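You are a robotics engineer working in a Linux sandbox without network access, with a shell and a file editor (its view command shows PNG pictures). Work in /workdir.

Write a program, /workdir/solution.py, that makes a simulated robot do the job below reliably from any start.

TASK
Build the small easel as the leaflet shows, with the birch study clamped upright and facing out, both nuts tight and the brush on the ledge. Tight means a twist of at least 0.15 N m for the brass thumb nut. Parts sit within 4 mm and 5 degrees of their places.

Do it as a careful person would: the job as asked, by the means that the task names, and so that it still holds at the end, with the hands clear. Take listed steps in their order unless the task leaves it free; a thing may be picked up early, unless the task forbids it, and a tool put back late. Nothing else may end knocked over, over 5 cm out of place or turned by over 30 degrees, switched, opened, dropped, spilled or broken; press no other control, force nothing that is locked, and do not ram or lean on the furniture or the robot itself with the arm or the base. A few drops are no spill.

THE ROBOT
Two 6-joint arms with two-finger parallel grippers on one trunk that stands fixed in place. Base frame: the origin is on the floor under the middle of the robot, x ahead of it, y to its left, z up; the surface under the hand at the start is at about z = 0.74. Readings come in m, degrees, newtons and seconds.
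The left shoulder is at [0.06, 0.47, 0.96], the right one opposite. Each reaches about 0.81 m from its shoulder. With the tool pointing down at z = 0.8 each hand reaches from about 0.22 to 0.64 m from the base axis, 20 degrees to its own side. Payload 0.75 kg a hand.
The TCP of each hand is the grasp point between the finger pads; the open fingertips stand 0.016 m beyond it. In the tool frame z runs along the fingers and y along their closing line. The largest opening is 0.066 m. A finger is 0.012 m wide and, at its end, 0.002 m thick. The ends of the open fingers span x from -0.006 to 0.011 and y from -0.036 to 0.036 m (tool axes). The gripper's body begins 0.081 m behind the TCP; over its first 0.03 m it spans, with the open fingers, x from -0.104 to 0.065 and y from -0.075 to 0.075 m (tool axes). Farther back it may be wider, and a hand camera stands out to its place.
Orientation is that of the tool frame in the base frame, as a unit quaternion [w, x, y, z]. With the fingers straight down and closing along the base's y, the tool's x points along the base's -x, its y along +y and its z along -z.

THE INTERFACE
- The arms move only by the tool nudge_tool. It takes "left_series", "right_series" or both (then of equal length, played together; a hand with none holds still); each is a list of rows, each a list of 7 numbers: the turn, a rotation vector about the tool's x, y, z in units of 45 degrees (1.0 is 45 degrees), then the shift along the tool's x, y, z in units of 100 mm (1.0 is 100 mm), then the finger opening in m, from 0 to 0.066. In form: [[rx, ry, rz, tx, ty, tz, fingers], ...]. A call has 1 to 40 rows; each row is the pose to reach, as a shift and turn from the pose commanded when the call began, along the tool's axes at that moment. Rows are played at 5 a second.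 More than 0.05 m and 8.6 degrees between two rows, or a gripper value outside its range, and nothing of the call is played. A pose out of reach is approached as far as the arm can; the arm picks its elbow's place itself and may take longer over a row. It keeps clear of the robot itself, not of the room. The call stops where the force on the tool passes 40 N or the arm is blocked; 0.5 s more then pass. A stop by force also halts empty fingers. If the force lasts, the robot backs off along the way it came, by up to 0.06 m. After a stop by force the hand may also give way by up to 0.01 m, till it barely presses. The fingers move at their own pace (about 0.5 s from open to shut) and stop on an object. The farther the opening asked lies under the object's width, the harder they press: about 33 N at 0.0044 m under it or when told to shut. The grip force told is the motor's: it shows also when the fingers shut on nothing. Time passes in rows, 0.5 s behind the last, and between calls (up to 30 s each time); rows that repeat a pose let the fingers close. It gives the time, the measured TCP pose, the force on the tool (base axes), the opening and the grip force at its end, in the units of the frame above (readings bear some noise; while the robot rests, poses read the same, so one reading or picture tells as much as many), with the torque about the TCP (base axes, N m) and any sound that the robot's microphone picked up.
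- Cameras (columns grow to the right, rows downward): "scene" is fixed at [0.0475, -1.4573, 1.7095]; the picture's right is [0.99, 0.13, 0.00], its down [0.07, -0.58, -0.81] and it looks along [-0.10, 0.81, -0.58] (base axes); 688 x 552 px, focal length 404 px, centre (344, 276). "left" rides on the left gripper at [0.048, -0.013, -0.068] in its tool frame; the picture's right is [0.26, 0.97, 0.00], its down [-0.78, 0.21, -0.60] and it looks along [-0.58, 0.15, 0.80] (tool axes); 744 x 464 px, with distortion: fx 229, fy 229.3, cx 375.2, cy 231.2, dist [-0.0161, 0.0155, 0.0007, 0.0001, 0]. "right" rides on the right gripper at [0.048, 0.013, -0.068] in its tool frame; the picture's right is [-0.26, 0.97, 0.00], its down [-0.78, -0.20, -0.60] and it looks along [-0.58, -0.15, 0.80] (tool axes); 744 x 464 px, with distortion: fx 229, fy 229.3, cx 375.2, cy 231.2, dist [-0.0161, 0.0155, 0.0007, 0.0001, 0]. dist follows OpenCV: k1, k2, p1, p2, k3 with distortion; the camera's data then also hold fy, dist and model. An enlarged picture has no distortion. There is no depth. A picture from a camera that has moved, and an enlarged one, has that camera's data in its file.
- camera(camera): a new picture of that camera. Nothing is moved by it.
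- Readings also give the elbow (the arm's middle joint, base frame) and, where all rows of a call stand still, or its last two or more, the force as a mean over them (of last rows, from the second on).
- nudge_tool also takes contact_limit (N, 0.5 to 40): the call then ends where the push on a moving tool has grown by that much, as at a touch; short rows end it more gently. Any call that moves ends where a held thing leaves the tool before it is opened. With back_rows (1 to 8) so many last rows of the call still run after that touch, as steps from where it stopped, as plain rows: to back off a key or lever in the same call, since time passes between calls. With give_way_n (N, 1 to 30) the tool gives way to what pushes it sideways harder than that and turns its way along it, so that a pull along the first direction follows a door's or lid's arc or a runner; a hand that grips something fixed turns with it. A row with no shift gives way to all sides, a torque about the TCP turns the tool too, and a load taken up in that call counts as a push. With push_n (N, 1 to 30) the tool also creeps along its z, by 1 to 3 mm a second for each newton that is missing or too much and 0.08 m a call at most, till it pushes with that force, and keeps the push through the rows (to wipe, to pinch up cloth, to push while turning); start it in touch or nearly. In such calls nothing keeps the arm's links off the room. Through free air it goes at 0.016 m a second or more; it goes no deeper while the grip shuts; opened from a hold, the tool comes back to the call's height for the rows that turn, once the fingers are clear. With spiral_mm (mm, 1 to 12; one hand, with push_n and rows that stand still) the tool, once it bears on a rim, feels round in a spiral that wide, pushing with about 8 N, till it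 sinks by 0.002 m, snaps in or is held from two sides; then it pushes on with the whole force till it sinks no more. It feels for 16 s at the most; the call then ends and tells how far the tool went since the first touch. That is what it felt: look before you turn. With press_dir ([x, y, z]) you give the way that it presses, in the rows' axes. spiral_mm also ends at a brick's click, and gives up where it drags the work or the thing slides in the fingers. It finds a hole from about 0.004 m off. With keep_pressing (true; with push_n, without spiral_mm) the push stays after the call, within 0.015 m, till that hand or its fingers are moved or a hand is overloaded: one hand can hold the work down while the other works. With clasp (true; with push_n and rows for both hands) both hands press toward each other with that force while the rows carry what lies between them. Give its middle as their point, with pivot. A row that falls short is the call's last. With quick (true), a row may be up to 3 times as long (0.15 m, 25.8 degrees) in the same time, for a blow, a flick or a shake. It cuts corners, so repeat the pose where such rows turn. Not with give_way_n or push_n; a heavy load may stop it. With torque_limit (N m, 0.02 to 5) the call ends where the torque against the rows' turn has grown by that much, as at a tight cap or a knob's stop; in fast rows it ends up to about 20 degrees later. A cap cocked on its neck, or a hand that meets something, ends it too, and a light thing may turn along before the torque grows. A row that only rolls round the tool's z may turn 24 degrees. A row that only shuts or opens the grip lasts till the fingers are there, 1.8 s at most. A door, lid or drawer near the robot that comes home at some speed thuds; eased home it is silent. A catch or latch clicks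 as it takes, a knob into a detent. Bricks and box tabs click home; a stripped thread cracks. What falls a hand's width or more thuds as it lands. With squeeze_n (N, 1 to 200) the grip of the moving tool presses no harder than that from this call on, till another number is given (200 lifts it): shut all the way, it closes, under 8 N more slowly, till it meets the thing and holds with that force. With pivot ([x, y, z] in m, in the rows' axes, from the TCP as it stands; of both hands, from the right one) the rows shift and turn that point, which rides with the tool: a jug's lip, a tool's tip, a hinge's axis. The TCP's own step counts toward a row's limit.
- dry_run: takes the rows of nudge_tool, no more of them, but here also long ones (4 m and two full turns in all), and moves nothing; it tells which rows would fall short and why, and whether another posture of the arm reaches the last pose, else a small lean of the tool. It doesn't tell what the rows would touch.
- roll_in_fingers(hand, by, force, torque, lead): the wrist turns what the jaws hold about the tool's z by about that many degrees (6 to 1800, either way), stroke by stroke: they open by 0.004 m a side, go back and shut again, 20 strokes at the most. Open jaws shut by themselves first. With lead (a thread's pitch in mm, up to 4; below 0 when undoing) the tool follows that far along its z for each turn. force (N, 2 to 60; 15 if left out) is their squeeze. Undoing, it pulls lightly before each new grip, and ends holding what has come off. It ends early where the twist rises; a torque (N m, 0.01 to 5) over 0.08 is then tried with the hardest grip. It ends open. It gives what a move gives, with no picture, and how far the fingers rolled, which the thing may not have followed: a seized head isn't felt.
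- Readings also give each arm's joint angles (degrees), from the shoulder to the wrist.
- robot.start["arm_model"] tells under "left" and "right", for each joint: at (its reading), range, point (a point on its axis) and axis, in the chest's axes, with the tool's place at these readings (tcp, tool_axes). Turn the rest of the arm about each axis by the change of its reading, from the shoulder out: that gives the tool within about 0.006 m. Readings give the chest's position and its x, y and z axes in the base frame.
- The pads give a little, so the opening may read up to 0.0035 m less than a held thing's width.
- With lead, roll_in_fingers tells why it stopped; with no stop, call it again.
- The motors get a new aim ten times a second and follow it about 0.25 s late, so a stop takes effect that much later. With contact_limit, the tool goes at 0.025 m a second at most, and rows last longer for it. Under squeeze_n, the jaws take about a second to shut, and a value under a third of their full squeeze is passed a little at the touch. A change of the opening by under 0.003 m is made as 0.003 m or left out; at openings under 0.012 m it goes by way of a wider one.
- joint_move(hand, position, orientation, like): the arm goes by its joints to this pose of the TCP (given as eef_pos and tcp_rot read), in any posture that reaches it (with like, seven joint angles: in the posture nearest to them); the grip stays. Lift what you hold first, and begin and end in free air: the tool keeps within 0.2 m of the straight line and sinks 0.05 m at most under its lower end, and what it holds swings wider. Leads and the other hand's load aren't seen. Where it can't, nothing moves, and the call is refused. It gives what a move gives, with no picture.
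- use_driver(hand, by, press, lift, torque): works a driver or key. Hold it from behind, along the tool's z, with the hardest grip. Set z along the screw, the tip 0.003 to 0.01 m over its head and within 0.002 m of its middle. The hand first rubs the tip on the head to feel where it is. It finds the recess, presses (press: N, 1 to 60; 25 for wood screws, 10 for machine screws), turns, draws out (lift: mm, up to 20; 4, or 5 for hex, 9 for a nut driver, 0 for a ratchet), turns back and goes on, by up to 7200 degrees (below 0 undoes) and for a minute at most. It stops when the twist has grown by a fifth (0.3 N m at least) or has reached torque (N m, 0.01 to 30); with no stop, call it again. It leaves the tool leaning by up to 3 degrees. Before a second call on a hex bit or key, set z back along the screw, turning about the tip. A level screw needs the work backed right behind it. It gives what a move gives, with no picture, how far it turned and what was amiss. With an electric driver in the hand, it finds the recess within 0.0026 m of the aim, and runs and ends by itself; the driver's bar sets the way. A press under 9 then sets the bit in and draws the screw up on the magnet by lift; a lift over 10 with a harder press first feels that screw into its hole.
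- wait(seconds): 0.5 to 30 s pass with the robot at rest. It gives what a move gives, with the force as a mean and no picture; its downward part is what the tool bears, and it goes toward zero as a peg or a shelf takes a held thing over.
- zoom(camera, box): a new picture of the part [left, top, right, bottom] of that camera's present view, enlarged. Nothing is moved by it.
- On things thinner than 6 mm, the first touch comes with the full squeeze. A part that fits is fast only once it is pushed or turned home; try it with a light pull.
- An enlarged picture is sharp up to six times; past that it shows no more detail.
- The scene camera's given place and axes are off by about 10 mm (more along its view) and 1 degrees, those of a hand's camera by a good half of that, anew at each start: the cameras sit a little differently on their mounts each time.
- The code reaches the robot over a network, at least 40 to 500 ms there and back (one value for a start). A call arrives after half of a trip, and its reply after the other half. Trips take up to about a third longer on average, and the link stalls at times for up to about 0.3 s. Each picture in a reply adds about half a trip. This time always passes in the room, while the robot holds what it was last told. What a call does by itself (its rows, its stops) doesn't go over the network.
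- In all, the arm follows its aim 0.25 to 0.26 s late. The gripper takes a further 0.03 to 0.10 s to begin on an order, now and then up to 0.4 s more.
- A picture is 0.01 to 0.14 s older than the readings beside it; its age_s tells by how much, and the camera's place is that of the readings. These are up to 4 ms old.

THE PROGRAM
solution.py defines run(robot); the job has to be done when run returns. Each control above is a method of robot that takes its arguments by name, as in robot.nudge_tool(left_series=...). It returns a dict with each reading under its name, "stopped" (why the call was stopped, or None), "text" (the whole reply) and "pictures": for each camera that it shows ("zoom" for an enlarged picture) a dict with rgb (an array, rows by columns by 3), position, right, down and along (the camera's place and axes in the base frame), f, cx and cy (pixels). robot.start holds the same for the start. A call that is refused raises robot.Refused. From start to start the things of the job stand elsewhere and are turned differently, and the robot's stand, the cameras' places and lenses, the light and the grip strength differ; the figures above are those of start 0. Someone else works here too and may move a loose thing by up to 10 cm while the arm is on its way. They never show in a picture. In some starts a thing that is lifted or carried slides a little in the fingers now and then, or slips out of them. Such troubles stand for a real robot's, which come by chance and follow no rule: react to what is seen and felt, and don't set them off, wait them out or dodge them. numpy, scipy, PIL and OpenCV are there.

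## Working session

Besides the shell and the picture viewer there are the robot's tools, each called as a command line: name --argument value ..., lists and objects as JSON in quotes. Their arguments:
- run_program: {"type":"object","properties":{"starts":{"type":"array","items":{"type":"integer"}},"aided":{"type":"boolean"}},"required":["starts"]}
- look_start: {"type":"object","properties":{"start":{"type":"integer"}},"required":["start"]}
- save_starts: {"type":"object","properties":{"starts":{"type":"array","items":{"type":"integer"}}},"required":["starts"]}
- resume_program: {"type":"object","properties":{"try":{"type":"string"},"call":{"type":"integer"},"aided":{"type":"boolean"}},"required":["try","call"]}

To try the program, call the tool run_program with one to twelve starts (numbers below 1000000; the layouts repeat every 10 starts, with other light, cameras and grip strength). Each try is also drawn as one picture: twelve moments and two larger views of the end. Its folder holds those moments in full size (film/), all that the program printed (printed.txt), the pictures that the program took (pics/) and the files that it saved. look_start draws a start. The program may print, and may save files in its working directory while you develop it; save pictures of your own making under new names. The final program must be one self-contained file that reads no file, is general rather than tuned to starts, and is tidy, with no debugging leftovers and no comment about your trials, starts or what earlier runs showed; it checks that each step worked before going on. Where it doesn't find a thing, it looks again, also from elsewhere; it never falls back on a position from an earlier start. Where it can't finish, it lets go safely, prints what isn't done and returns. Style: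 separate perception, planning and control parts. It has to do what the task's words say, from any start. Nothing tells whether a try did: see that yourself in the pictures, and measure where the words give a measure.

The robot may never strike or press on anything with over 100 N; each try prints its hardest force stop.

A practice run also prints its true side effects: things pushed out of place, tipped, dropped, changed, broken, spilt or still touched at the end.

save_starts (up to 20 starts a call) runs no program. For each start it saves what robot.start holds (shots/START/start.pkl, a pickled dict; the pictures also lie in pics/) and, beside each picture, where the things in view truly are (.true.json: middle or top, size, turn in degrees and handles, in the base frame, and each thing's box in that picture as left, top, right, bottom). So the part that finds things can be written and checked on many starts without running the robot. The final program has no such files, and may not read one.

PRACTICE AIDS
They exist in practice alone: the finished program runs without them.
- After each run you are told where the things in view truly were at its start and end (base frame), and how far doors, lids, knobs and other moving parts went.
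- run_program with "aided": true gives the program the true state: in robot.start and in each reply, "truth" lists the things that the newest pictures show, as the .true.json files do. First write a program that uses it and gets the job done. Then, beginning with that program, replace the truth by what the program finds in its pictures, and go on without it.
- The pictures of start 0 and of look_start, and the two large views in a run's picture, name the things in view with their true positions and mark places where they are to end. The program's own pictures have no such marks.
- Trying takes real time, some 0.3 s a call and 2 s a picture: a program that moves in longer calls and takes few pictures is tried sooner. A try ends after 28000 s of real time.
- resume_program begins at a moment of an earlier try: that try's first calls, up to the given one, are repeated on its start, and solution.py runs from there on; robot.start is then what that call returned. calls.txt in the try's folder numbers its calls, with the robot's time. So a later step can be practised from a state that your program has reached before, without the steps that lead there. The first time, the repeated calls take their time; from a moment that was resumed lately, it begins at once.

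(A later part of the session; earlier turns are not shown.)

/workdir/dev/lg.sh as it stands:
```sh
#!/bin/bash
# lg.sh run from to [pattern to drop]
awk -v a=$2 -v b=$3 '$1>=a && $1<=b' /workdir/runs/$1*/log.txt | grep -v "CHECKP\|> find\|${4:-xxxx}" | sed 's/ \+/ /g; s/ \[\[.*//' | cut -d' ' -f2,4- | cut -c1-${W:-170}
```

run_program --starts '[30,31,32,33,34,35,36,37,38,39]'

```text
start 30: the program ran to its end; ended at 1932 s after 940 calls; force stops 0; side effects: none; picture: runs/030_start30/film.png
truly, at the start (base frame, m): easel upright middle [0.475, 0.051, 0.759], turned -92.0 degrees; easel upright middle [0.485, 0.109, 0.759], turned -88.0 degrees; easel mast middle [0.465, 0.157, 0.759], turned -89.0 degrees; easel ledge middle [0.463, -0.33, 0.761], turned -179.0 degrees; birch study middle [0.625, -0.375, 0.813], turned -90.0 degrees; easel clamp block middle [0.565, -0.442, 0.763], turned 113.0 degrees; easel head rail middle [0.46, 0.212, 0.758], turned -1.0 degrees; sable brush middle [0.345, -0.12, 0.765], turned -112.0 degrees; brass thumb nut middle [0.629, 0.217, 0.759], turned -128.0 degrees; brass thumb nut middle [0.621, 0.068, 0.759], turned -179.0 degrees; folded painting t-shirt middle [0.47, 0.415, 0.771], turned -89.0 degrees; easel base middle [0.507, -0.12, 0.774], turned -90.0 degrees; easel work board middle [0.49, -0.12, 0.759], turned -90.0 degrees; folded painting t-shirt middle [0.48, 0.419, 0.75], turned -91.0 degrees
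truly, at the end (base frame, m): easel upright middle [0.498, -0.189, 0.878], turned -91.0 degrees; easel upright middle [0.5, -0.051, 0.878], turned -91.0 degrees; easel mast middle [0.501, -0.12, 0.887], turned 89.0 degrees; easel ledge middle [0.469, -0.12, 0.807], turned -91.0 degrees; birch study middle [0.483, -0.117, 0.871], turned -91.0 degrees; easel clamp block middle [0.512, -0.12, 0.934], turned 89.0 degrees; easel head rail middle [0.521, -0.121, 0.972], turned 89.0 degrees; sable brush middle [0.345, -0.12, 0.765], turned -96.0 degrees; brass thumb nut middle [0.522, -0.189, 0.987], turned 72.0 degrees; brass thumb nut middle [0.524, -0.051, 0.987], turned 50.0 degrees; easel base middle [0.506, -0.12, 0.774], turned -91.0 degrees; easel work board middle [0.49, -0.12, 0.759], turned -90.0 degrees; easel leaflet middle [0.857, -0.085, 0.873], turned -83.0 degrees
Trying again: the nut 2 does not go down
Trying again: there is no way to drag the study
Trying again: there is no way to drag the study
Trying again: there is no way to drag the study
Trying again: there is no way to drag the study
Trying again: there is no way to drag the study
Trying again: there is no way to drag the study
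Not done: the study is not in the middle
calls 940 clock 1927.2 real 2711 cpu 79

start 31: the program ran to its end; ended at 981 s after 612 calls; force stops 0; side effects: ez base was pushed out of place; picture: runs/030_start31/film.png
truly, at the start (base frame, m): easel upright middle [0.425, 0.101, 0.759], turned -92.0 degrees; easel upright middle [0.435, 0.159, 0.759], turned -88.0 degrees; easel mast middle [0.415, 0.207, 0.759], turned -89.0 degrees; easel ledge middle [0.444, -0.265, 0.761], turned -177.0 degrees; birch study middle [0.575, -0.325, 0.813], turned -90.0 degrees; easel clamp block middle [0.432, -0.358, 0.763], turned 95.0 degrees; easel head rail middle [0.376, 0.279, 0.758], turned -6.0 degrees; sable brush middle [0.295, -0.07, 0.765], turned -110.0 degrees; brass thumb nut middle [0.602, 0.033, 0.759], turned -106.0 degrees; brass thumb nut middle [0.625, 0.13, 0.752], turned -89.0 degrees; easel base middle [0.458, -0.07, 0.774], turned -90.0 degrees; easel work board middle [0.44, -0.07, 0.759], turned -90.0 degrees; folded painting t-shirt middle [0.42, 0.465, 0.771], turned -89.0 degrees
truly, at the end (base frame, m): easel upright middle [0.411, -0.357, 0.878], turned 92.0 degrees; easel upright middle [0.405, -0.217, 0.878], turned -88.0 degrees; easel mast middle [0.41, -0.286, 0.887], turned -87.0 degrees; easel ledge middle [0.378, -0.289, 0.807], turned -88.0 degrees; birch study middle [0.392, -0.281, 0.871], turned -88.0 degrees; easel clamp block middle [0.42, -0.284, 0.934], turned 92.0 degrees; easel head rail middle [0.429, -0.284, 0.972], turned 92.0 degrees; sable brush middle [0.295, -0.07, 0.765], turned -63.0 degrees; brass thumb nut middle [0.305, 0.043, 0.759], turned 169.0 degrees; brass thumb nut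 middle [0.573, 0.257, 0.759], turned -143.0 degrees; easel work board middle [0.44, -0.07, 0.759], turned -90.0 degrees; easel base middle [0.415, -0.288, 0.774], turned -88.0 degrees; easel leaflet middle [0.839, -0.151, 0.873], turned -84.0 degrees
Trying again: there is no way to handle the nut 2
Trying again: the left arm was stopped on its way
Trying again: the nut 2 does not show from the hand
Not done: the studs are out of reach
calls 612 clock 980.1 real 1269 cpu 104

start 32: the program ran to its end; ended at 1795 s after 1033 calls; force stops 0; side effects: none; picture: runs/030_start32/film.png
truly, at the start (base frame, m): easel upright middle [0.475, 0.101, 0.759], turned -92.0 degrees; easel upright middle [0.485, 0.159, 0.759], turned -88.0 degrees; easel mast middle [0.465, 0.207, 0.759], turned -89.0 degrees; easel ledge middle [0.352, -0.338, 0.761], turned -102.0 degrees; birch study middle [0.625, -0.325, 0.813], turned -90.0 degrees; easel clamp block middle [0.493, -0.419, 0.763], turned -13.0 degrees; easel head rail middle [0.46, 0.262, 0.758], turned -1.0 degrees; sable brush middle [0.345, -0.07, 0.765], turned -94.0 degrees; brass thumb nut middle [0.372, 0.046, 0.759], turned -84.0 degrees; brass thumb nut middle [0.673, 0.243, 0.752], turned 85.0 degrees; easel base middle [0.507, -0.07, 0.774], turned -90.0 degrees; easel work board middle [0.49, -0.07, 0.759], turned -90.0 degrees; folded painting t-shirt middle [0.47, 0.465, 0.771], turned -89.0 degrees
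truly, at the end (base frame, m): easel upright middle [0.5, -0.001, 0.878], turned -90.0 degrees; easel upright middle [0.499, -0.14, 0.878], turned 90.0 degrees; easel mast middle [0.502, -0.072, 0.887], turned 90.0 degrees; easel ledge middle [0.47, -0.071, 0.807], turned -90.0 degrees; birch study middle [0.484, -0.066, 0.871], turned -90.0 degrees; easel clamp block middle [0.512, -0.072, 0.934], turned 90.0 degrees; easel head rail middle [0.522, -0.072, 0.972], turned 90.0 degrees; sable brush middle [0.345, -0.07, 0.765], turned -96.0 degrees; brass thumb nut middle [0.523, -0.001, 0.987], turned -123.0 degrees; brass thumb nut middle [0.523, -0.14, 0.987], turned 102.0 degrees; easel base middle [0.506, -0.071, 0.774], turned -90.0 degrees; easel work board middle [0.49, -0.07, 0.759], turned -90.0 degrees; folded painting t-shirt middle [0.47, 0.465, 0.771], turned -89.0 degrees; folded painting t-shirt middle [0.48, 0.469, 0.75], turned -91.0 degrees
Trying again: the fingers did not close on the nut 2
Trying again: the nut 2 is not where it was
Trying again: there is no way to handle the nut 2
Trying again: there is no way to handle the nut 2
Trying again: there is no way to handle the nut 2
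Trying again: there is no way to handle the nut 2
Trying again: the nut 2 does not show from the hand
Trying again: the nut 2 does not show from the hand
Trying again: the nut 2 does not show from the hand
Trying again: the nut 2 does not show from the hand
Trying again: there is no way to drag the study
Trying again: there is no way to drag the study
Trying again: there is no way to drag the study
Trying again: there is no way to drag the study
Trying again: there is no way to drag the study
Trying again: there is no way to drag the study
Not done: the study is not in the middle
calls 1033 clock 1792.8 real 2680 cpu 127

start 33: the program ran to its end; ended at 534 s after 352 calls; force stops 0; side effects: ez base was pushed out of place; picture: runs/030_start33/film.png
truly, at the start (base frame, m): easel upright middle [0.475, 0.151, 0.759], turned -92.0 degrees; easel upright middle [0.485, 0.209, 0.759], turned -88.0 degrees; easel mast middle [0.465, 0.257, 0.759], turned -89.0 degrees; easel ledge middle [0.407, -0.23, 0.761], turned -21.0 degrees; birch study middle [0.625, -0.275, 0.813], turned -90.0 degrees; easel clamp block middle [0.384, -0.393, 0.759], turned -35.0 degrees; easel head rail middle [0.46, 0.312, 0.758], turned -1.0 degrees; sable brush middle [0.345, -0.02, 0.765], turned -107.0 degrees; brass thumb nut middle [0.656, 0.227, 0.759], turned -163.0 degrees; brass thumb nut middle [0.655, 0.118, 0.759], turned 71.0 degrees; easel base middle [0.508, -0.02, 0.774], turned -90.0 degrees; easel work board middle [0.49, -0.02, 0.759], turned -90.0 degrees; folded painting t-shirt middle [0.47, 0.516, 0.771], turned -89.0 degrees
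truly, at the end (base frame, m): easel upright middle [0.531, 0.126, 0.878], turned -96.0 degrees; easel upright middle [0.517, -0.016, 0.878], turned -96.0 degrees; easel mast middle [0.526, 0.053, 0.887], turned -96.0 degrees; easel ledge middle [0.495, 0.057, 0.807], turned -96.0 degrees; birch study middle [0.505, 0.028, 0.871], turned -96.0 degrees; easel clamp block middle [0.384, -0.393, 0.759], turned -35.0 degrees; easel head rail middle [0.46, 0.312, 0.758], turned -1.0 degrees; sable brush middle [0.345, -0.02, 0.765], turned -101.0 degrees; brass thumb nut middle [0.656, 0.227, 0.759], turned -163.0 degrees; brass thumb nut middle [0.373, 0.089, 0.759], turned -32.0 degrees; easel work board middle [0.49, -0.02, 0.759], turned -90.0 degrees; easel base middle [0.531, 0.053, 0.774], turned -96.0 degrees; easel leaflet middle [0.88, -0.078, 0.873], turned -89.0 degrees; blue ringed brush middle [0.67, -0.462, 0.761], turned -90.0 degrees; red ringed brush middle [0.67, -0.493, 0.761], turned -90.0 degrees
Trying again: the nut 2 is not where it was
Trying again: the study is out of sight
Trying again: the right arm has no free way
Trying again: the right arm has no free way
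Trying again: the fingers do not get round the study
Not done: the study is not in the middle
calls 352 clock 534.1 real 723 cpu 57

start 34: the program ran to its end; ended at 1623 s after 892 calls; force stops 0; side effects: none; picture: runs/030_start34/film.png
truly, at the start (base frame, m): easel upright middle [0.475, 0.151, 0.759], turned -92.0 degrees; easel upright middle [0.485, 0.209, 0.759], turned -88.0 degrees; easel mast middle [0.465, 0.257, 0.759], turned -89.0 degrees; easel ledge middle [0.337, -0.31, 0.761], turned -93.0 degrees; birch study middle [0.625, -0.275, 0.813], turned -90.0 degrees; easel clamp block middle [0.572, -0.311, 0.763], turned 15.0 degrees; easel head rail middle [0.443, 0.327, 0.758], turned 178.0 degrees; sable brush middle [0.345, -0.02, 0.765], turned -106.0 degrees; brass thumb nut middle [0.634, 0.204, 0.759], turned -67.0 degrees; brass thumb nut middle [0.661, 0.132, 0.759], turned 148.0 degrees; easel base middle [0.508, -0.02, 0.774], turned -90.0 degrees; easel work board middle [0.49, -0.02, 0.759], turned -90.0 degrees; folded painting t-shirt middle [0.47, 0.516, 0.771], turned -89.0 degrees; folded painting t-shirt middle [0.48, 0.52, 0.75], turned -91.0 degrees
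truly, at the end (base frame, m): easel upright middle [0.502, -0.09, 0.878], turned 89.0 degrees; easel upright middle [0.504, 0.049, 0.878], turned -91.0 degrees; easel mast middle [0.505, -0.021, 0.887], turned -91.0 degrees; easel ledge middle [0.473, -0.02, 0.807], turned -91.0 degrees; birch study middle [0.487, -0.02, 0.871], turned -91.0 degrees; easel clamp block middle [0.515, -0.021, 0.934], turned -91.0 degrees; easel head rail middle [0.524, -0.022, 0.972], turned -91.0 degrees; sable brush middle [0.458, -0.019, 0.819], turned 179.0 degrees; brass thumb nut middle [0.527, 0.048, 0.987], turned 167.0 degrees; brass thumb nut middle [0.526, -0.09, 0.987], turned -91.0 degrees; folded painting t-shirt middle [0.47, 0.516, 0.771], turned -89.0 degrees; folded painting t-shirt middle [0.48, 0.52, 0.75], turned -91.0 degrees
calls 892 clock 1622.8 real 2377 cpu 90

start 35: the program ran to its end; ended at 1199 s after 755 calls; force stops 0; side effects: ez base was pushed out of place; picture: runs/030_start35/film.png
truly, at the start (base frame, m): easel upright middle [0.425, 0.051, 0.759], turned -92.0 degrees; easel upright middle [0.435, 0.109, 0.759], turned -88.0 degrees; easel mast middle [0.415, 0.157, 0.759], turned -89.0 degrees; easel ledge middle [0.405, -0.334, 0.761], turned 1.0 degrees; birch study middle [0.575, -0.375, 0.813], turned -90.0 degrees; easel clamp block middle [0.339, -0.421, 0.763], turned 13.0 degrees; easel head rail middle [0.476, 0.202, 0.758], turned 178.0 degrees; sable brush middle [0.295, -0.12, 0.765], turned -104.0 degrees; brass thumb nut middle [0.582, 0.014, 0.759], turned 165.0 degrees; brass thumb nut middle [0.325, 0.214, 0.759], turned 86.0 degrees; easel base middle [0.457, -0.12, 0.774], turned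 -90.0 degrees; easel work board middle [0.44, -0.12, 0.759], turned -90.0 degrees; folded painting t-shirt middle [0.42, 0.415, 0.771], turned -89.0 degrees; folded painting t-shirt middle [0.43, 0.419, 0.75], turned -91.0 degrees
truly, at the end (base frame, m): easel upright middle [0.416, -0.376, 0.878], turned 93.0 degrees; easel upright middle [0.41, -0.236, 0.878], turned -87.0 degrees; easel mast middle [0.415, -0.306, 0.887], turned -87.0 degrees; easel ledge middle [0.383, -0.307, 0.807], turned -87.0 degrees; birch study middle [0.396, -0.303, 0.872], turned -87.0 degrees; easel clamp block middle [0.425, -0.305, 0.934], turned -87.0 degrees; easel head rail middle [0.434, -0.305, 0.972], turned -88.0 degrees; sable brush middle [0.295, -0.12, 0.765], turned -62.0 degrees; brass thumb nut middle [0.433, -0.235, 0.987], turned -80.0 degrees; brass thumb nut middle [0.304, -0.004, 0.764], turned -30.0 degrees; folded painting t-shirt middle [0.42, 0.415, 0.771], turned -89.0 degrees; easel work board middle [0.44, -0.12, 0.759], turned -90.0 degrees; folded painting t-shirt middle [0.43, 0.419, 0.75], turned -91.0 degrees; easel base middle [0.419, -0.306, 0.774], turned -87.0 degrees
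Trying again: the ledge does not sit in its place
Trying again: the left arm was stopped on its way
Trying again: the nut 2 did not come up
Trying again: there is no way to handle the nut 2
Trying again: there is no way to handle the nut 2
Trying again: there is no way to handle the nut 2
Trying again: there is no way to handle the nut 2
Trying again: there is no way to handle the nut 2
Trying again: there is no way to handle the nut 2
Trying again: there is no way to handle the nut 2
Trying again: there is no way to handle the nut 2
Trying again: there is no way to handle the nut 2
Trying again: there is no way to handle the nut 2
Trying again: there is no way to handle the nut 2
Trying again: there is no way to handle the nut 2
Trying again: there is no way to handle the nut 2
Trying again: there is no way to handle the nut 2
Trying again: there is no way to handle the nut 2
Not done: the nut 2 is not tight
calls 755 clock 1185.5 real 1671 cpu 97

start 36: the program ran to its end; ended at 1196 s after 651 calls; force stops 0; side effects: ez base was pushed out of place; picture: runs/030_start36/film.png
truly, at the start (base frame, m): easel upright middle [0.525, 0.151, 0.759], turned -92.0 degrees; easel upright middle [0.535, 0.209, 0.759], turned -88.0 degrees; easel mast middle [0.515, 0.257, 0.759], turned -89.0 degrees; easel ledge middle [0.523, -0.238, 0.761], turned 158.0 degrees; birch study middle [0.675, -0.275, 0.813], turned -90.0 degrees; easel clamp block middle [0.443, -0.383, 0.759], turned -15.0 degrees; easel head rail middle [0.569, 0.347, 0.758], turned 177.0 degrees; sable brush middle [0.395, -0.02, 0.765], turned -105.0 degrees; brass thumb nut middle [0.697, 0.331, 0.759], turned -173.0 degrees; brass thumb nut middle [0.416, 0.34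, 0.759], turned 169.0 degrees; easel base middle [0.557, -0.02, 0.774], turned -90.0 degrees; easel work board middle [0.54, -0.02, 0.759], turned -90.0 degrees; folded painting t-shirt middle [0.52, 0.515, 0.771], turned -89.0 degrees
truly, at the end (base frame, m): easel upright middle [0.445, -0.327, 0.878], turned 94.0 degrees; easel upright middle [0.436, -0.187, 0.878], turned -86.0 degrees; easel mast middle [0.443, -0.256, 0.887], turned -86.0 degrees; easel ledge middle [0.411, -0.259, 0.807], turned -86.0 degrees; birch study middle [0.424, -0.256, 0.872], turned -86.0 degrees; easel clamp block middle [0.453, -0.254, 0.934], turned 94.0 degrees; easel head rail middle [0.462, -0.254, 0.972], turned -86.0 degrees; sable brush middle [0.394, -0.02, 0.765], turned -33.0 degrees; brass thumb nut middle [0.697, 0.33, 0.759], turned -173.0 degrees; brass thumb nut middle [0.461, -0.185, 0.992], turned 151.0 degrees; easel base middle [0.447, -0.258, 0.774], turned -86.0 degrees; easel work board middle [0.539, -0.021, 0.759], turned -90.0 degrees; folded painting t-shirt middle [0.52, 0.515, 0.771], turned -89.0 degrees; folded painting t-shirt middle [0.53, 0.519, 0.75], turned -91.0 degrees
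Trying again: the left arm cannot reach that far
Trying again: the right arm cannot turn the nut 1
Trying again: the right arm cannot reach that far
Trying again: the right arm has no free way
Trying again: the right arm has no free way
Trying again: the right arm has no free way
Trying again: the right arm has no free way
Trying again: the right arm has no free way
Trying again: the right arm has no free way
Trying again: the right arm has no free way
Trying again: the right arm has no free way
Trying again: the right arm has no free way
Trying again: the right arm has no free way
Not done: the nut 1 is not tight
calls 651 clock 1196.0 real 1558 cpu 94

start 37: the program ran to its end; ended at 611 s after 447 calls; force stops 0; side effects: ez base was pushed out of place; picture: runs/030_start37/film.png
truly, at the start (base frame, m): easel upright middle [0.425, 0.101, 0.759], turned -92.0 degrees; easel upright middle [0.435, 0.159, 0.759], turned -88.0 degrees; easel mast middle [0.415, 0.207, 0.759], turned -89.0 degrees; easel ledge middle [0.405, -0.284, 0.761], turned 1.0 degrees; birch study middle [0.575, -0.325, 0.813], turned -90.0 degrees; easel clamp block middle [0.347, -0.451, 0.761], turned 67.0 degrees; easel head rail middle [0.41, 0.262, 0.758], turned -1.0 degrees; sable brush middle [0.295, -0.07, 0.765], turned -107.0 degrees; brass thumb nut middle [0.607, 0.179, 0.759], turned 5.0 degrees; brass thumb nut middle [0.627, -0.096, 0.752], turned -88.0 degrees; easel base middle [0.458, -0.07, 0.774], turned -90.0 degrees; easel work board middle [0.44, -0.07, 0.759], turned -90.0 degrees; folded painting t-shirt middle [0.42, 0.465, 0.771], turned -89.0 degrees; folded painting t-shirt middle [0.43, 0.47, 0.75], turned -91.0 degrees
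truly, at the end (base frame, m): easel upright middle [0.404, -0.214, 0.878], turned -86.0 degrees; easel upright middle [0.413, -0.354, 0.878], turned -86.0 degrees; easel mast middle [0.41, -0.282, 0.887], turned -86.0 degrees; easel ledge middle [0.379, -0.286, 0.807], turned -86.0 degrees; birch study middle [0.392, -0.282, 0.871], turned -86.0 degrees; easel clamp block middle [0.421, -0.28, 0.934], turned -86.0 degrees; easel head rail middle [0.43, -0.28, 0.972], turned -86.0 degrees; sable brush middle [0.295, -0.07, 0.765], turned -69.0 degrees; brass thumb nut middle [0.607, 0.179, 0.759], turned 5.0 degrees; brass thumb nut middle [0.627, -0.096, 0.752], turned -88.0 degrees; easel base middle [0.415, -0.285, 0.774], turned -86.0 degrees; easel work board middle [0.44, -0.07, 0.759], turned -90.0 degrees; easel leaflet middle [0.795, 0.023, 0.873], turned -104.0 degrees
Trying again: there is no way to handle the nut 2
Trying again: there is no way to handle the nut 2
Trying again: there is no way to handle the nut 2
Trying again: there is no way to handle the nut 2
Trying again: there is no way to handle the nut 2
Trying again: there is no way to handle the nut 2
Trying again: there is no way to handle the nut 2
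Trying again: there is no way to handle the nut 2
Trying again: there is no way to drag the base
Trying again: there is no way to drag the base
Trying again: there is no way to drag the base
Trying again: there is no way to drag the base
Not done: the studs are out of reach
calls 447 clock 609.6 real 879 cpu 78

start 38: the program ran to its end; ended at 1553 s after 909 calls; force stops 0; side effects: none; picture: runs/030_start38/film.png
truly, at the start (base frame, m): easel upright middle [0.475, 0.151, 0.759], turned -92.0 degrees; easel upright middle [0.485, 0.209, 0.759], turned -88.0 degrees; easel mast middle [0.465, 0.257, 0.759], turned -89.0 degrees; easel ledge middle [0.405, -0.228, 0.761], turned -17.0 degrees; birch study middle [0.625, -0.275, 0.813], turned -90.0 degrees; easel clamp block middle [0.519, -0.344, 0.763], turned 127.0 degrees; easel head rail middle [0.45, 0.332, 0.758], turned -162.0 degrees; sable brush middle [0.345, -0.02, 0.765], turned -107.0 degrees; brass thumb nut middle [0.659, 0.143, 0.759], turned 126.0 degrees; brass thumb nut middle [0.569, 0.324, 0.759], turned -157.0 degrees; easel base middle [0.508, -0.02, 0.774], turned -90.0 degrees; easel work board middle [0.49, -0.02, 0.759], turned -90.0 degrees
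truly, at the end (base frame, m): easel upright middle [0.505, 0.049, 0.878], turned -91.0 degrees; easel upright middle [0.503, -0.09, 0.878], turned 89.0 degrees; easel mast middle [0.506, -0.022, 0.887], turned -91.0 degrees; easel ledge middle [0.475, -0.021, 0.807], turned -91.0 degrees; birch study middle [0.487, -0.02, 0.872], turned -91.0 degrees; easel clamp block middle [0.516, -0.023, 0.934], turned 89.0 degrees; easel head rail middle [0.525, -0.022, 0.972], turned -92.0 degrees; sable brush middle [0.46, -0.018, 0.819], turned -1.0 degrees; brass thumb nut middle [0.526, -0.091, 0.987], turned -26.0 degrees; brass thumb nut middle [0.528, 0.048, 0.987], turned 48.0 degrees; folded painting t-shirt middle [0.47, 0.516, 0.771], turned -89.0 degrees; folded painting t-shirt middle [0.48, 0.52, 0.75], turned -91.0 degrees
Trying again: the nut 2 is not where it was
calls 909 clock 1553.4 real 2338 cpu 100

start 39: the program ran to its end; ended at 682 s after 461 calls; force stops 0; side effects: ez base was pushed out of place; picture: runs/030_start39/film.png
truly, at the start (base frame, m): easel upright middle [0.425, 0.101, 0.759], turned -92.0 degrees; easel upright middle [0.435, 0.159, 0.759], turned -88.0 degrees; easel mast middle [0.415, 0.207, 0.759], turned -89.0 degrees; easel ledge middle [0.412, -0.246, 0.761], turned -7.0 degrees; birch study middle [0.575, -0.325, 0.813], turned -90.0 degrees; easel clamp block middle [0.311, -0.389, 0.763], turned 147.0 degrees; easel head rail middle [0.41, 0.262, 0.758], turned -1.0 degrees; sable brush middle [0.295, -0.07, 0.765], turned -110.0 degrees; brass thumb nut middle [0.609, 0.08, 0.759], turned 63.0 degrees; brass thumb nut middle [0.582, -0.095, 0.759], turned 54.0 degrees; easel base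 middle [0.457, -0.07, 0.774], turned -90.0 degrees; easel work board middle [0.44, -0.07, 0.759], turned -90.0 degrees
truly, at the end (base frame, m): easel upright middle [0.408, -0.348, 0.878], turned 97.0 degrees; easel upright middle [0.392, -0.208, 0.878], turned -83.0 degrees; easel mast middle [0.402, -0.277, 0.887], turned 97.0 degrees; easel ledge middle [0.371, -0.282, 0.807], turned -83.0 degrees; birch study middle [0.383, -0.27, 0.872], turned -83.0 degrees; easel clamp block middle [0.412, -0.274, 0.934], turned -83.0 degrees; easel head rail middle [0.422, -0.272, 0.972], turned 97.0 degrees; sable brush middle [0.295, -0.07, 0.765], turned -60.0 degrees; brass thumb nut middle [0.609, 0.08, 0.759], turned 63.0 degrees; easel base middle [0.407, -0.279, 0.774], turned -83.0 degrees; easel work board middle [0.44, -0.07, 0.759], turned -90.0 degrees; easel leaflet middle [0.805, -0.119, 0.873], turned -104.0 degrees
Trying again: there is no way to drag the base
Trying again: there is no way to drag the base
Trying again: there is no way to drag the base
Trying again: there is no way to drag the base
Trying again: there is no way to drag the base
Trying again: there is no way to drag the base
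Not done: the studs are out of reach
calls 461 clock 679.7 real 960 cpu 60
```

```bash
cd /workdir; for n in 30 31 32 33 34 35 36 37 38 39; do echo -n "$n: "; grep STEP runs/030_start$n/log.txt | awk '{printf "%s@%s/%ss ",$4,$1,$2}'; echo; done; a=$(grep "STEP 11" runs/030_start39/log.txt | awk '{print $1}'); W=170 dev/lg.sh 030_start39 $a 461 "see\|  = \|END" | head -70
```

```text
30: 0@0/0s 1@31/49s 2@54/110s 3@54/110s 4@86/162s 5@137/247s 6@197/356s 7@243/443s 8@272/497s 9@330/586s 10@383/680s 11@430/762s 12@474/829s 13@651/1271s 14@883/1848s 15@933/1918s 
31: 0@0/0s 1@28/32s 2@49/69s 3@130/262s 4@157/298s 5@203/375s 6@265/484s 7@297/538s 8@327/598s 9@371/658s 10@404/703s 11@450/770s 
32: 0@0/0s 1@27/25s 2@27/25s 3@79/125s 4@113/178s 5@167/269s 6@230/362s 7@263/415s 8@297/467s 9@353/530s 10@405/611s 11@471/710s 12@520/773s 13@680/1154s 14@863/1590s 15@1026/1789s 
33: 0@0/0s 1@33/48s 2@33/48s 3@71/137s 4@100/178s 5@142/232s 6@201/318s 7@231/360s 8@260/404s 
34: 0@0/0s 1@28/31s 2@28/31s 3@28/31s 4@62/87s 5@116/178s 6@182/273s 7@213/326s 8@247/378s 9@304/444s 10@365/545s 11@416/625s 12@473/700s 13@623/1091s 14@786/1473s 15@859/1562s 16@861/1568s 17@889/1608s 
35: 0@0/0s 1@27/24s 2@48/60s 3@48/60s 4@86/112s 5@145/204s 6@254/359s 7@322/467s 8@349/506s 9@405/569s 10@438/613s 11@486/676s 12@521/727s 13@681/1102s 
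36: 0@0/0s 1@32/63s 2@32/63s 3@32/63s 4@67/125s 5@126/239s 6@216/408s 7@260/508s 8@299/573s 9@343/633s 10@378/701s 11@466/870s 12@537/997s 
37: 0@0/0s 1@35/58s 2@35/58s 3@46/72s 4@76/123s 5@119/183s 6@176/269s 7@211/317s 8@239/369s 9@277/404s 10@310/449s 11@355/508s 
38: 0@0/0s 1@29/30s 2@29/30s 3@29/30s 4@61/68s 5@111/132s 6@173/218s 7@208/264s 8@239/305s 9@291/367s 10@346/435s 11@401/505s 12@460/589s 13@613/972s 14@775/1390s 15@845/1458s 16@877/1504s 17@906/1541s 
39: 0@0/0s 1@31/38s 2@31/38s 3@54/93s 4@85/136s 5@133/216s 6@195/314s 7@226/360s 8@262/416s 9@318/488s 10@352/537s 11@402/609s 
402 STEP 11
402 PLAN drag base 25 [right,pinch[-72. 107. 13.] z[ 0.6 0. -0.8] y[0. 1. 0.],20] [ 392.3 -293.2 751. ]
402 > watch left [ 0.4 -0.2 0.8] [base]
403 move left 119mm err [1. 0.1 0.6] 0.3deg F [-4. 8.8 -3. ] w 42.1
403 > reach_for right base pinch[-72. 107. 13.] z[ 0.6 0. -0.8] y[0. 1. 0.]
403 > park left
404 move left 522mm err [ 0.6 -0.6 -0.3] 0.2deg F [ 3.5 -0.8 2.1] w 42.1
405 grip right 37.0 -> 37.1 0.1
406 move right 330mm err [-0.4 0.8 1.1] 0.3deg F [-2.3 -4.9 1.5] w 37.1
406 grip right 37.0 -> 37.1 0.0
408 move right 31mm err [-0.1 -0.1 0.2] 0.4deg F [-2.3 -4.5 1.5] w 37.1
410 move right 20mm err [-0.2 -0.4 -0.4] 0.2deg F [-2.2 -6.2 1.4] w 37.1
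411 grip right 0.0 -> 23.8 22.2
412 move right 19mm contact err [-2.6 1.9 -0.1] 0.7deg F [ 4. 11.5 -3.9] w 23.9
414 * drag base [457.9 -77.7 750.8] yaw 2.8 wrist 0.8 friction 4.6
415 move right 41mm contact err [-6.2 4.5 0.1] 1.9deg F [ 2.6 10.2 -3.7] w 25.1
417 * drag base [ 443.6 -105.4 751. ] yaw 6.5 wrist 0.4 friction 5.7
418 move right 23mm contact err [-6.2 4.6 0.4] 1.9deg F [ 1. 8.3 -4.8] w 26.0
420 * drag base [ 443.2 -125.3 750.8] yaw 5.7 wrist -3.7 friction 7.5
421 move right 34mm contact err [-0.1 0.3 0.6] 1.3deg F [ 1.5 10.1 -2. ] w 26.2
423 * drag base [ 442. -164.4 751. ] yaw 2.1 wrist -7.8 friction 7.5
424 move right 36mm contact err [-2.4 0.5 0.4] 1.3deg F [ 1.6 9.4 -0.4] w 26.2
426 * drag base [ 439.1 -200.9 750.9] yaw 1.6 wrist -8.1 friction 7.7
427 move right 19mm contact err [-3.6 2.2 0.6] 1.4deg F [ 0.1 10.4 0.1] w 26.0
429 * drag base [ 438. -217.1 750.7] yaw 1.7 wrist -7.8 friction 8.5
430 move right 32mm contact err [-1.3 0.9 1.1] 1.1deg F [ 1.3 9.5 -0.3] w 26.0
432 * drag base [ 434.3 -248.7 751.3] yaw 1.5 wrist -8.0 friction 8.8
432 > let_go right
434 grip right 39.0 -> 39.1 0.1
435 move right 50mm contact err [-0.8 1.4 0.8] 0.2deg F [ 2.4 3.4 -2.5] w 39.1
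437 PLAN drag base 5 [right,pinch[-72. 107. 13.] z[ 0.5 0. -0.9] y[0. 1. 0.],4] [ 392.4 -293.4 750.9]
437 > watch left [ 0.4 -0.3 0.8] [base]
438 move left 478mm err [ 0.6 -0.2 0.2] 0.4deg F [-4.4 3.6 0.3] w 42.1
438 > reach_for right base pinch[-72. 107. 13.] z[ 0.5 0. -0.9] y[0. 1. 0.]
439 move right 14mm err [-0.5 -0. -0.3] 0.3deg F [-0.2 1.1 0.3] w 39.1
440 grip right 37.0 -> 36.0 0.1
442 move right 29mm err [-0.3 -0.4 -0.7] 0.4deg F [-1.8 -2.7 1.2] w 36.0
444 move right 20mm err [-0.3 0. -0.1] 0.5deg F [-1.3 -2.2 1.4] w 36.0
445 grip right 0.0 -> 23.8 21.6
446 move right 14mm contact err [-2.7 2.3 0.1] 1.4deg F [ 1.3 7.9 -3.9] w 23.9
448 * drag base [ 430.4 -256.6 751.2] yaw 3.4 wrist 0.2 friction 4.7
449 move right 34mm contact err [-3.2 4.3 -0.1] 1.9deg F [ 4.9 6.5 -3.9] w 25.1
451 * drag base [ 413.5 -273.9 751.4] yaw 7.0 wrist -0.6 friction 5.5
451 > let_go right
453 grip right 38.1 -> 38.1 0.0
454 move right 80mm contact err [0.3 0.9 0.6] 0.3deg F [ 1.9 2.2 -1.6] w 38.1
456 PLAN drag base 3 None [ 392.5 -293.4 751. ]
456 TROUBLE there is no way to drag the base
457 PLAN drag base 3 None [ 392.5 -293.4 751. ]
457 TROUBLE there is no way to drag the base
458 PLAN drag base 3 None [ 392.5 -293.4 751. ]
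458 TROUBLE there is no way to drag the base
459 PLAN drag base 3 None [ 392.5 -293.4 751. ]
459 TROUBLE there is no way to drag the base
460 PLAN drag base 3 None [ 392.5 -293.4 751. ]
460 TROUBLE there is no way to drag the base
461 PLAN drag base 3 None [ 392.5 -293.4 751. ]
461 TROUBLE there is no way to drag the base
461 TROUBLE the studs are out of reach
```

```bash
cd /workdir; ls; wc -l src/*.py; ls runs | tail -15; cp -r src backup/src_5
```

```text
backup
dev
pics
runs
shots
solution.py
src
start0
   129 src/a_geometry.py
   133 src/b_shape.py
   183 src/c_parts.py
    82 src/d_linkage.py
   222 src/e_edges.py
   138 src/f_tracker.py
   107 src/g_finder.py
   219 src/h_eyes.py
   164 src/i_space.py
   119 src/j_grasps.py
   384 src/k_planner.py
   187 src/m_arm.py
   202 src/n_skills.py
   100 src/o_seating.py
    47 src/oa_dragging.py
   100 src/ob_screwing.py
   230 src/p_job.py
  2746 total
027_start25
027_start27
027_start29
028_start4
029_start4
030_start30
030_start31
030_start32
030_start33
030_start34
030_start35
030_start36
030_start37
030_start38
030_start39
```

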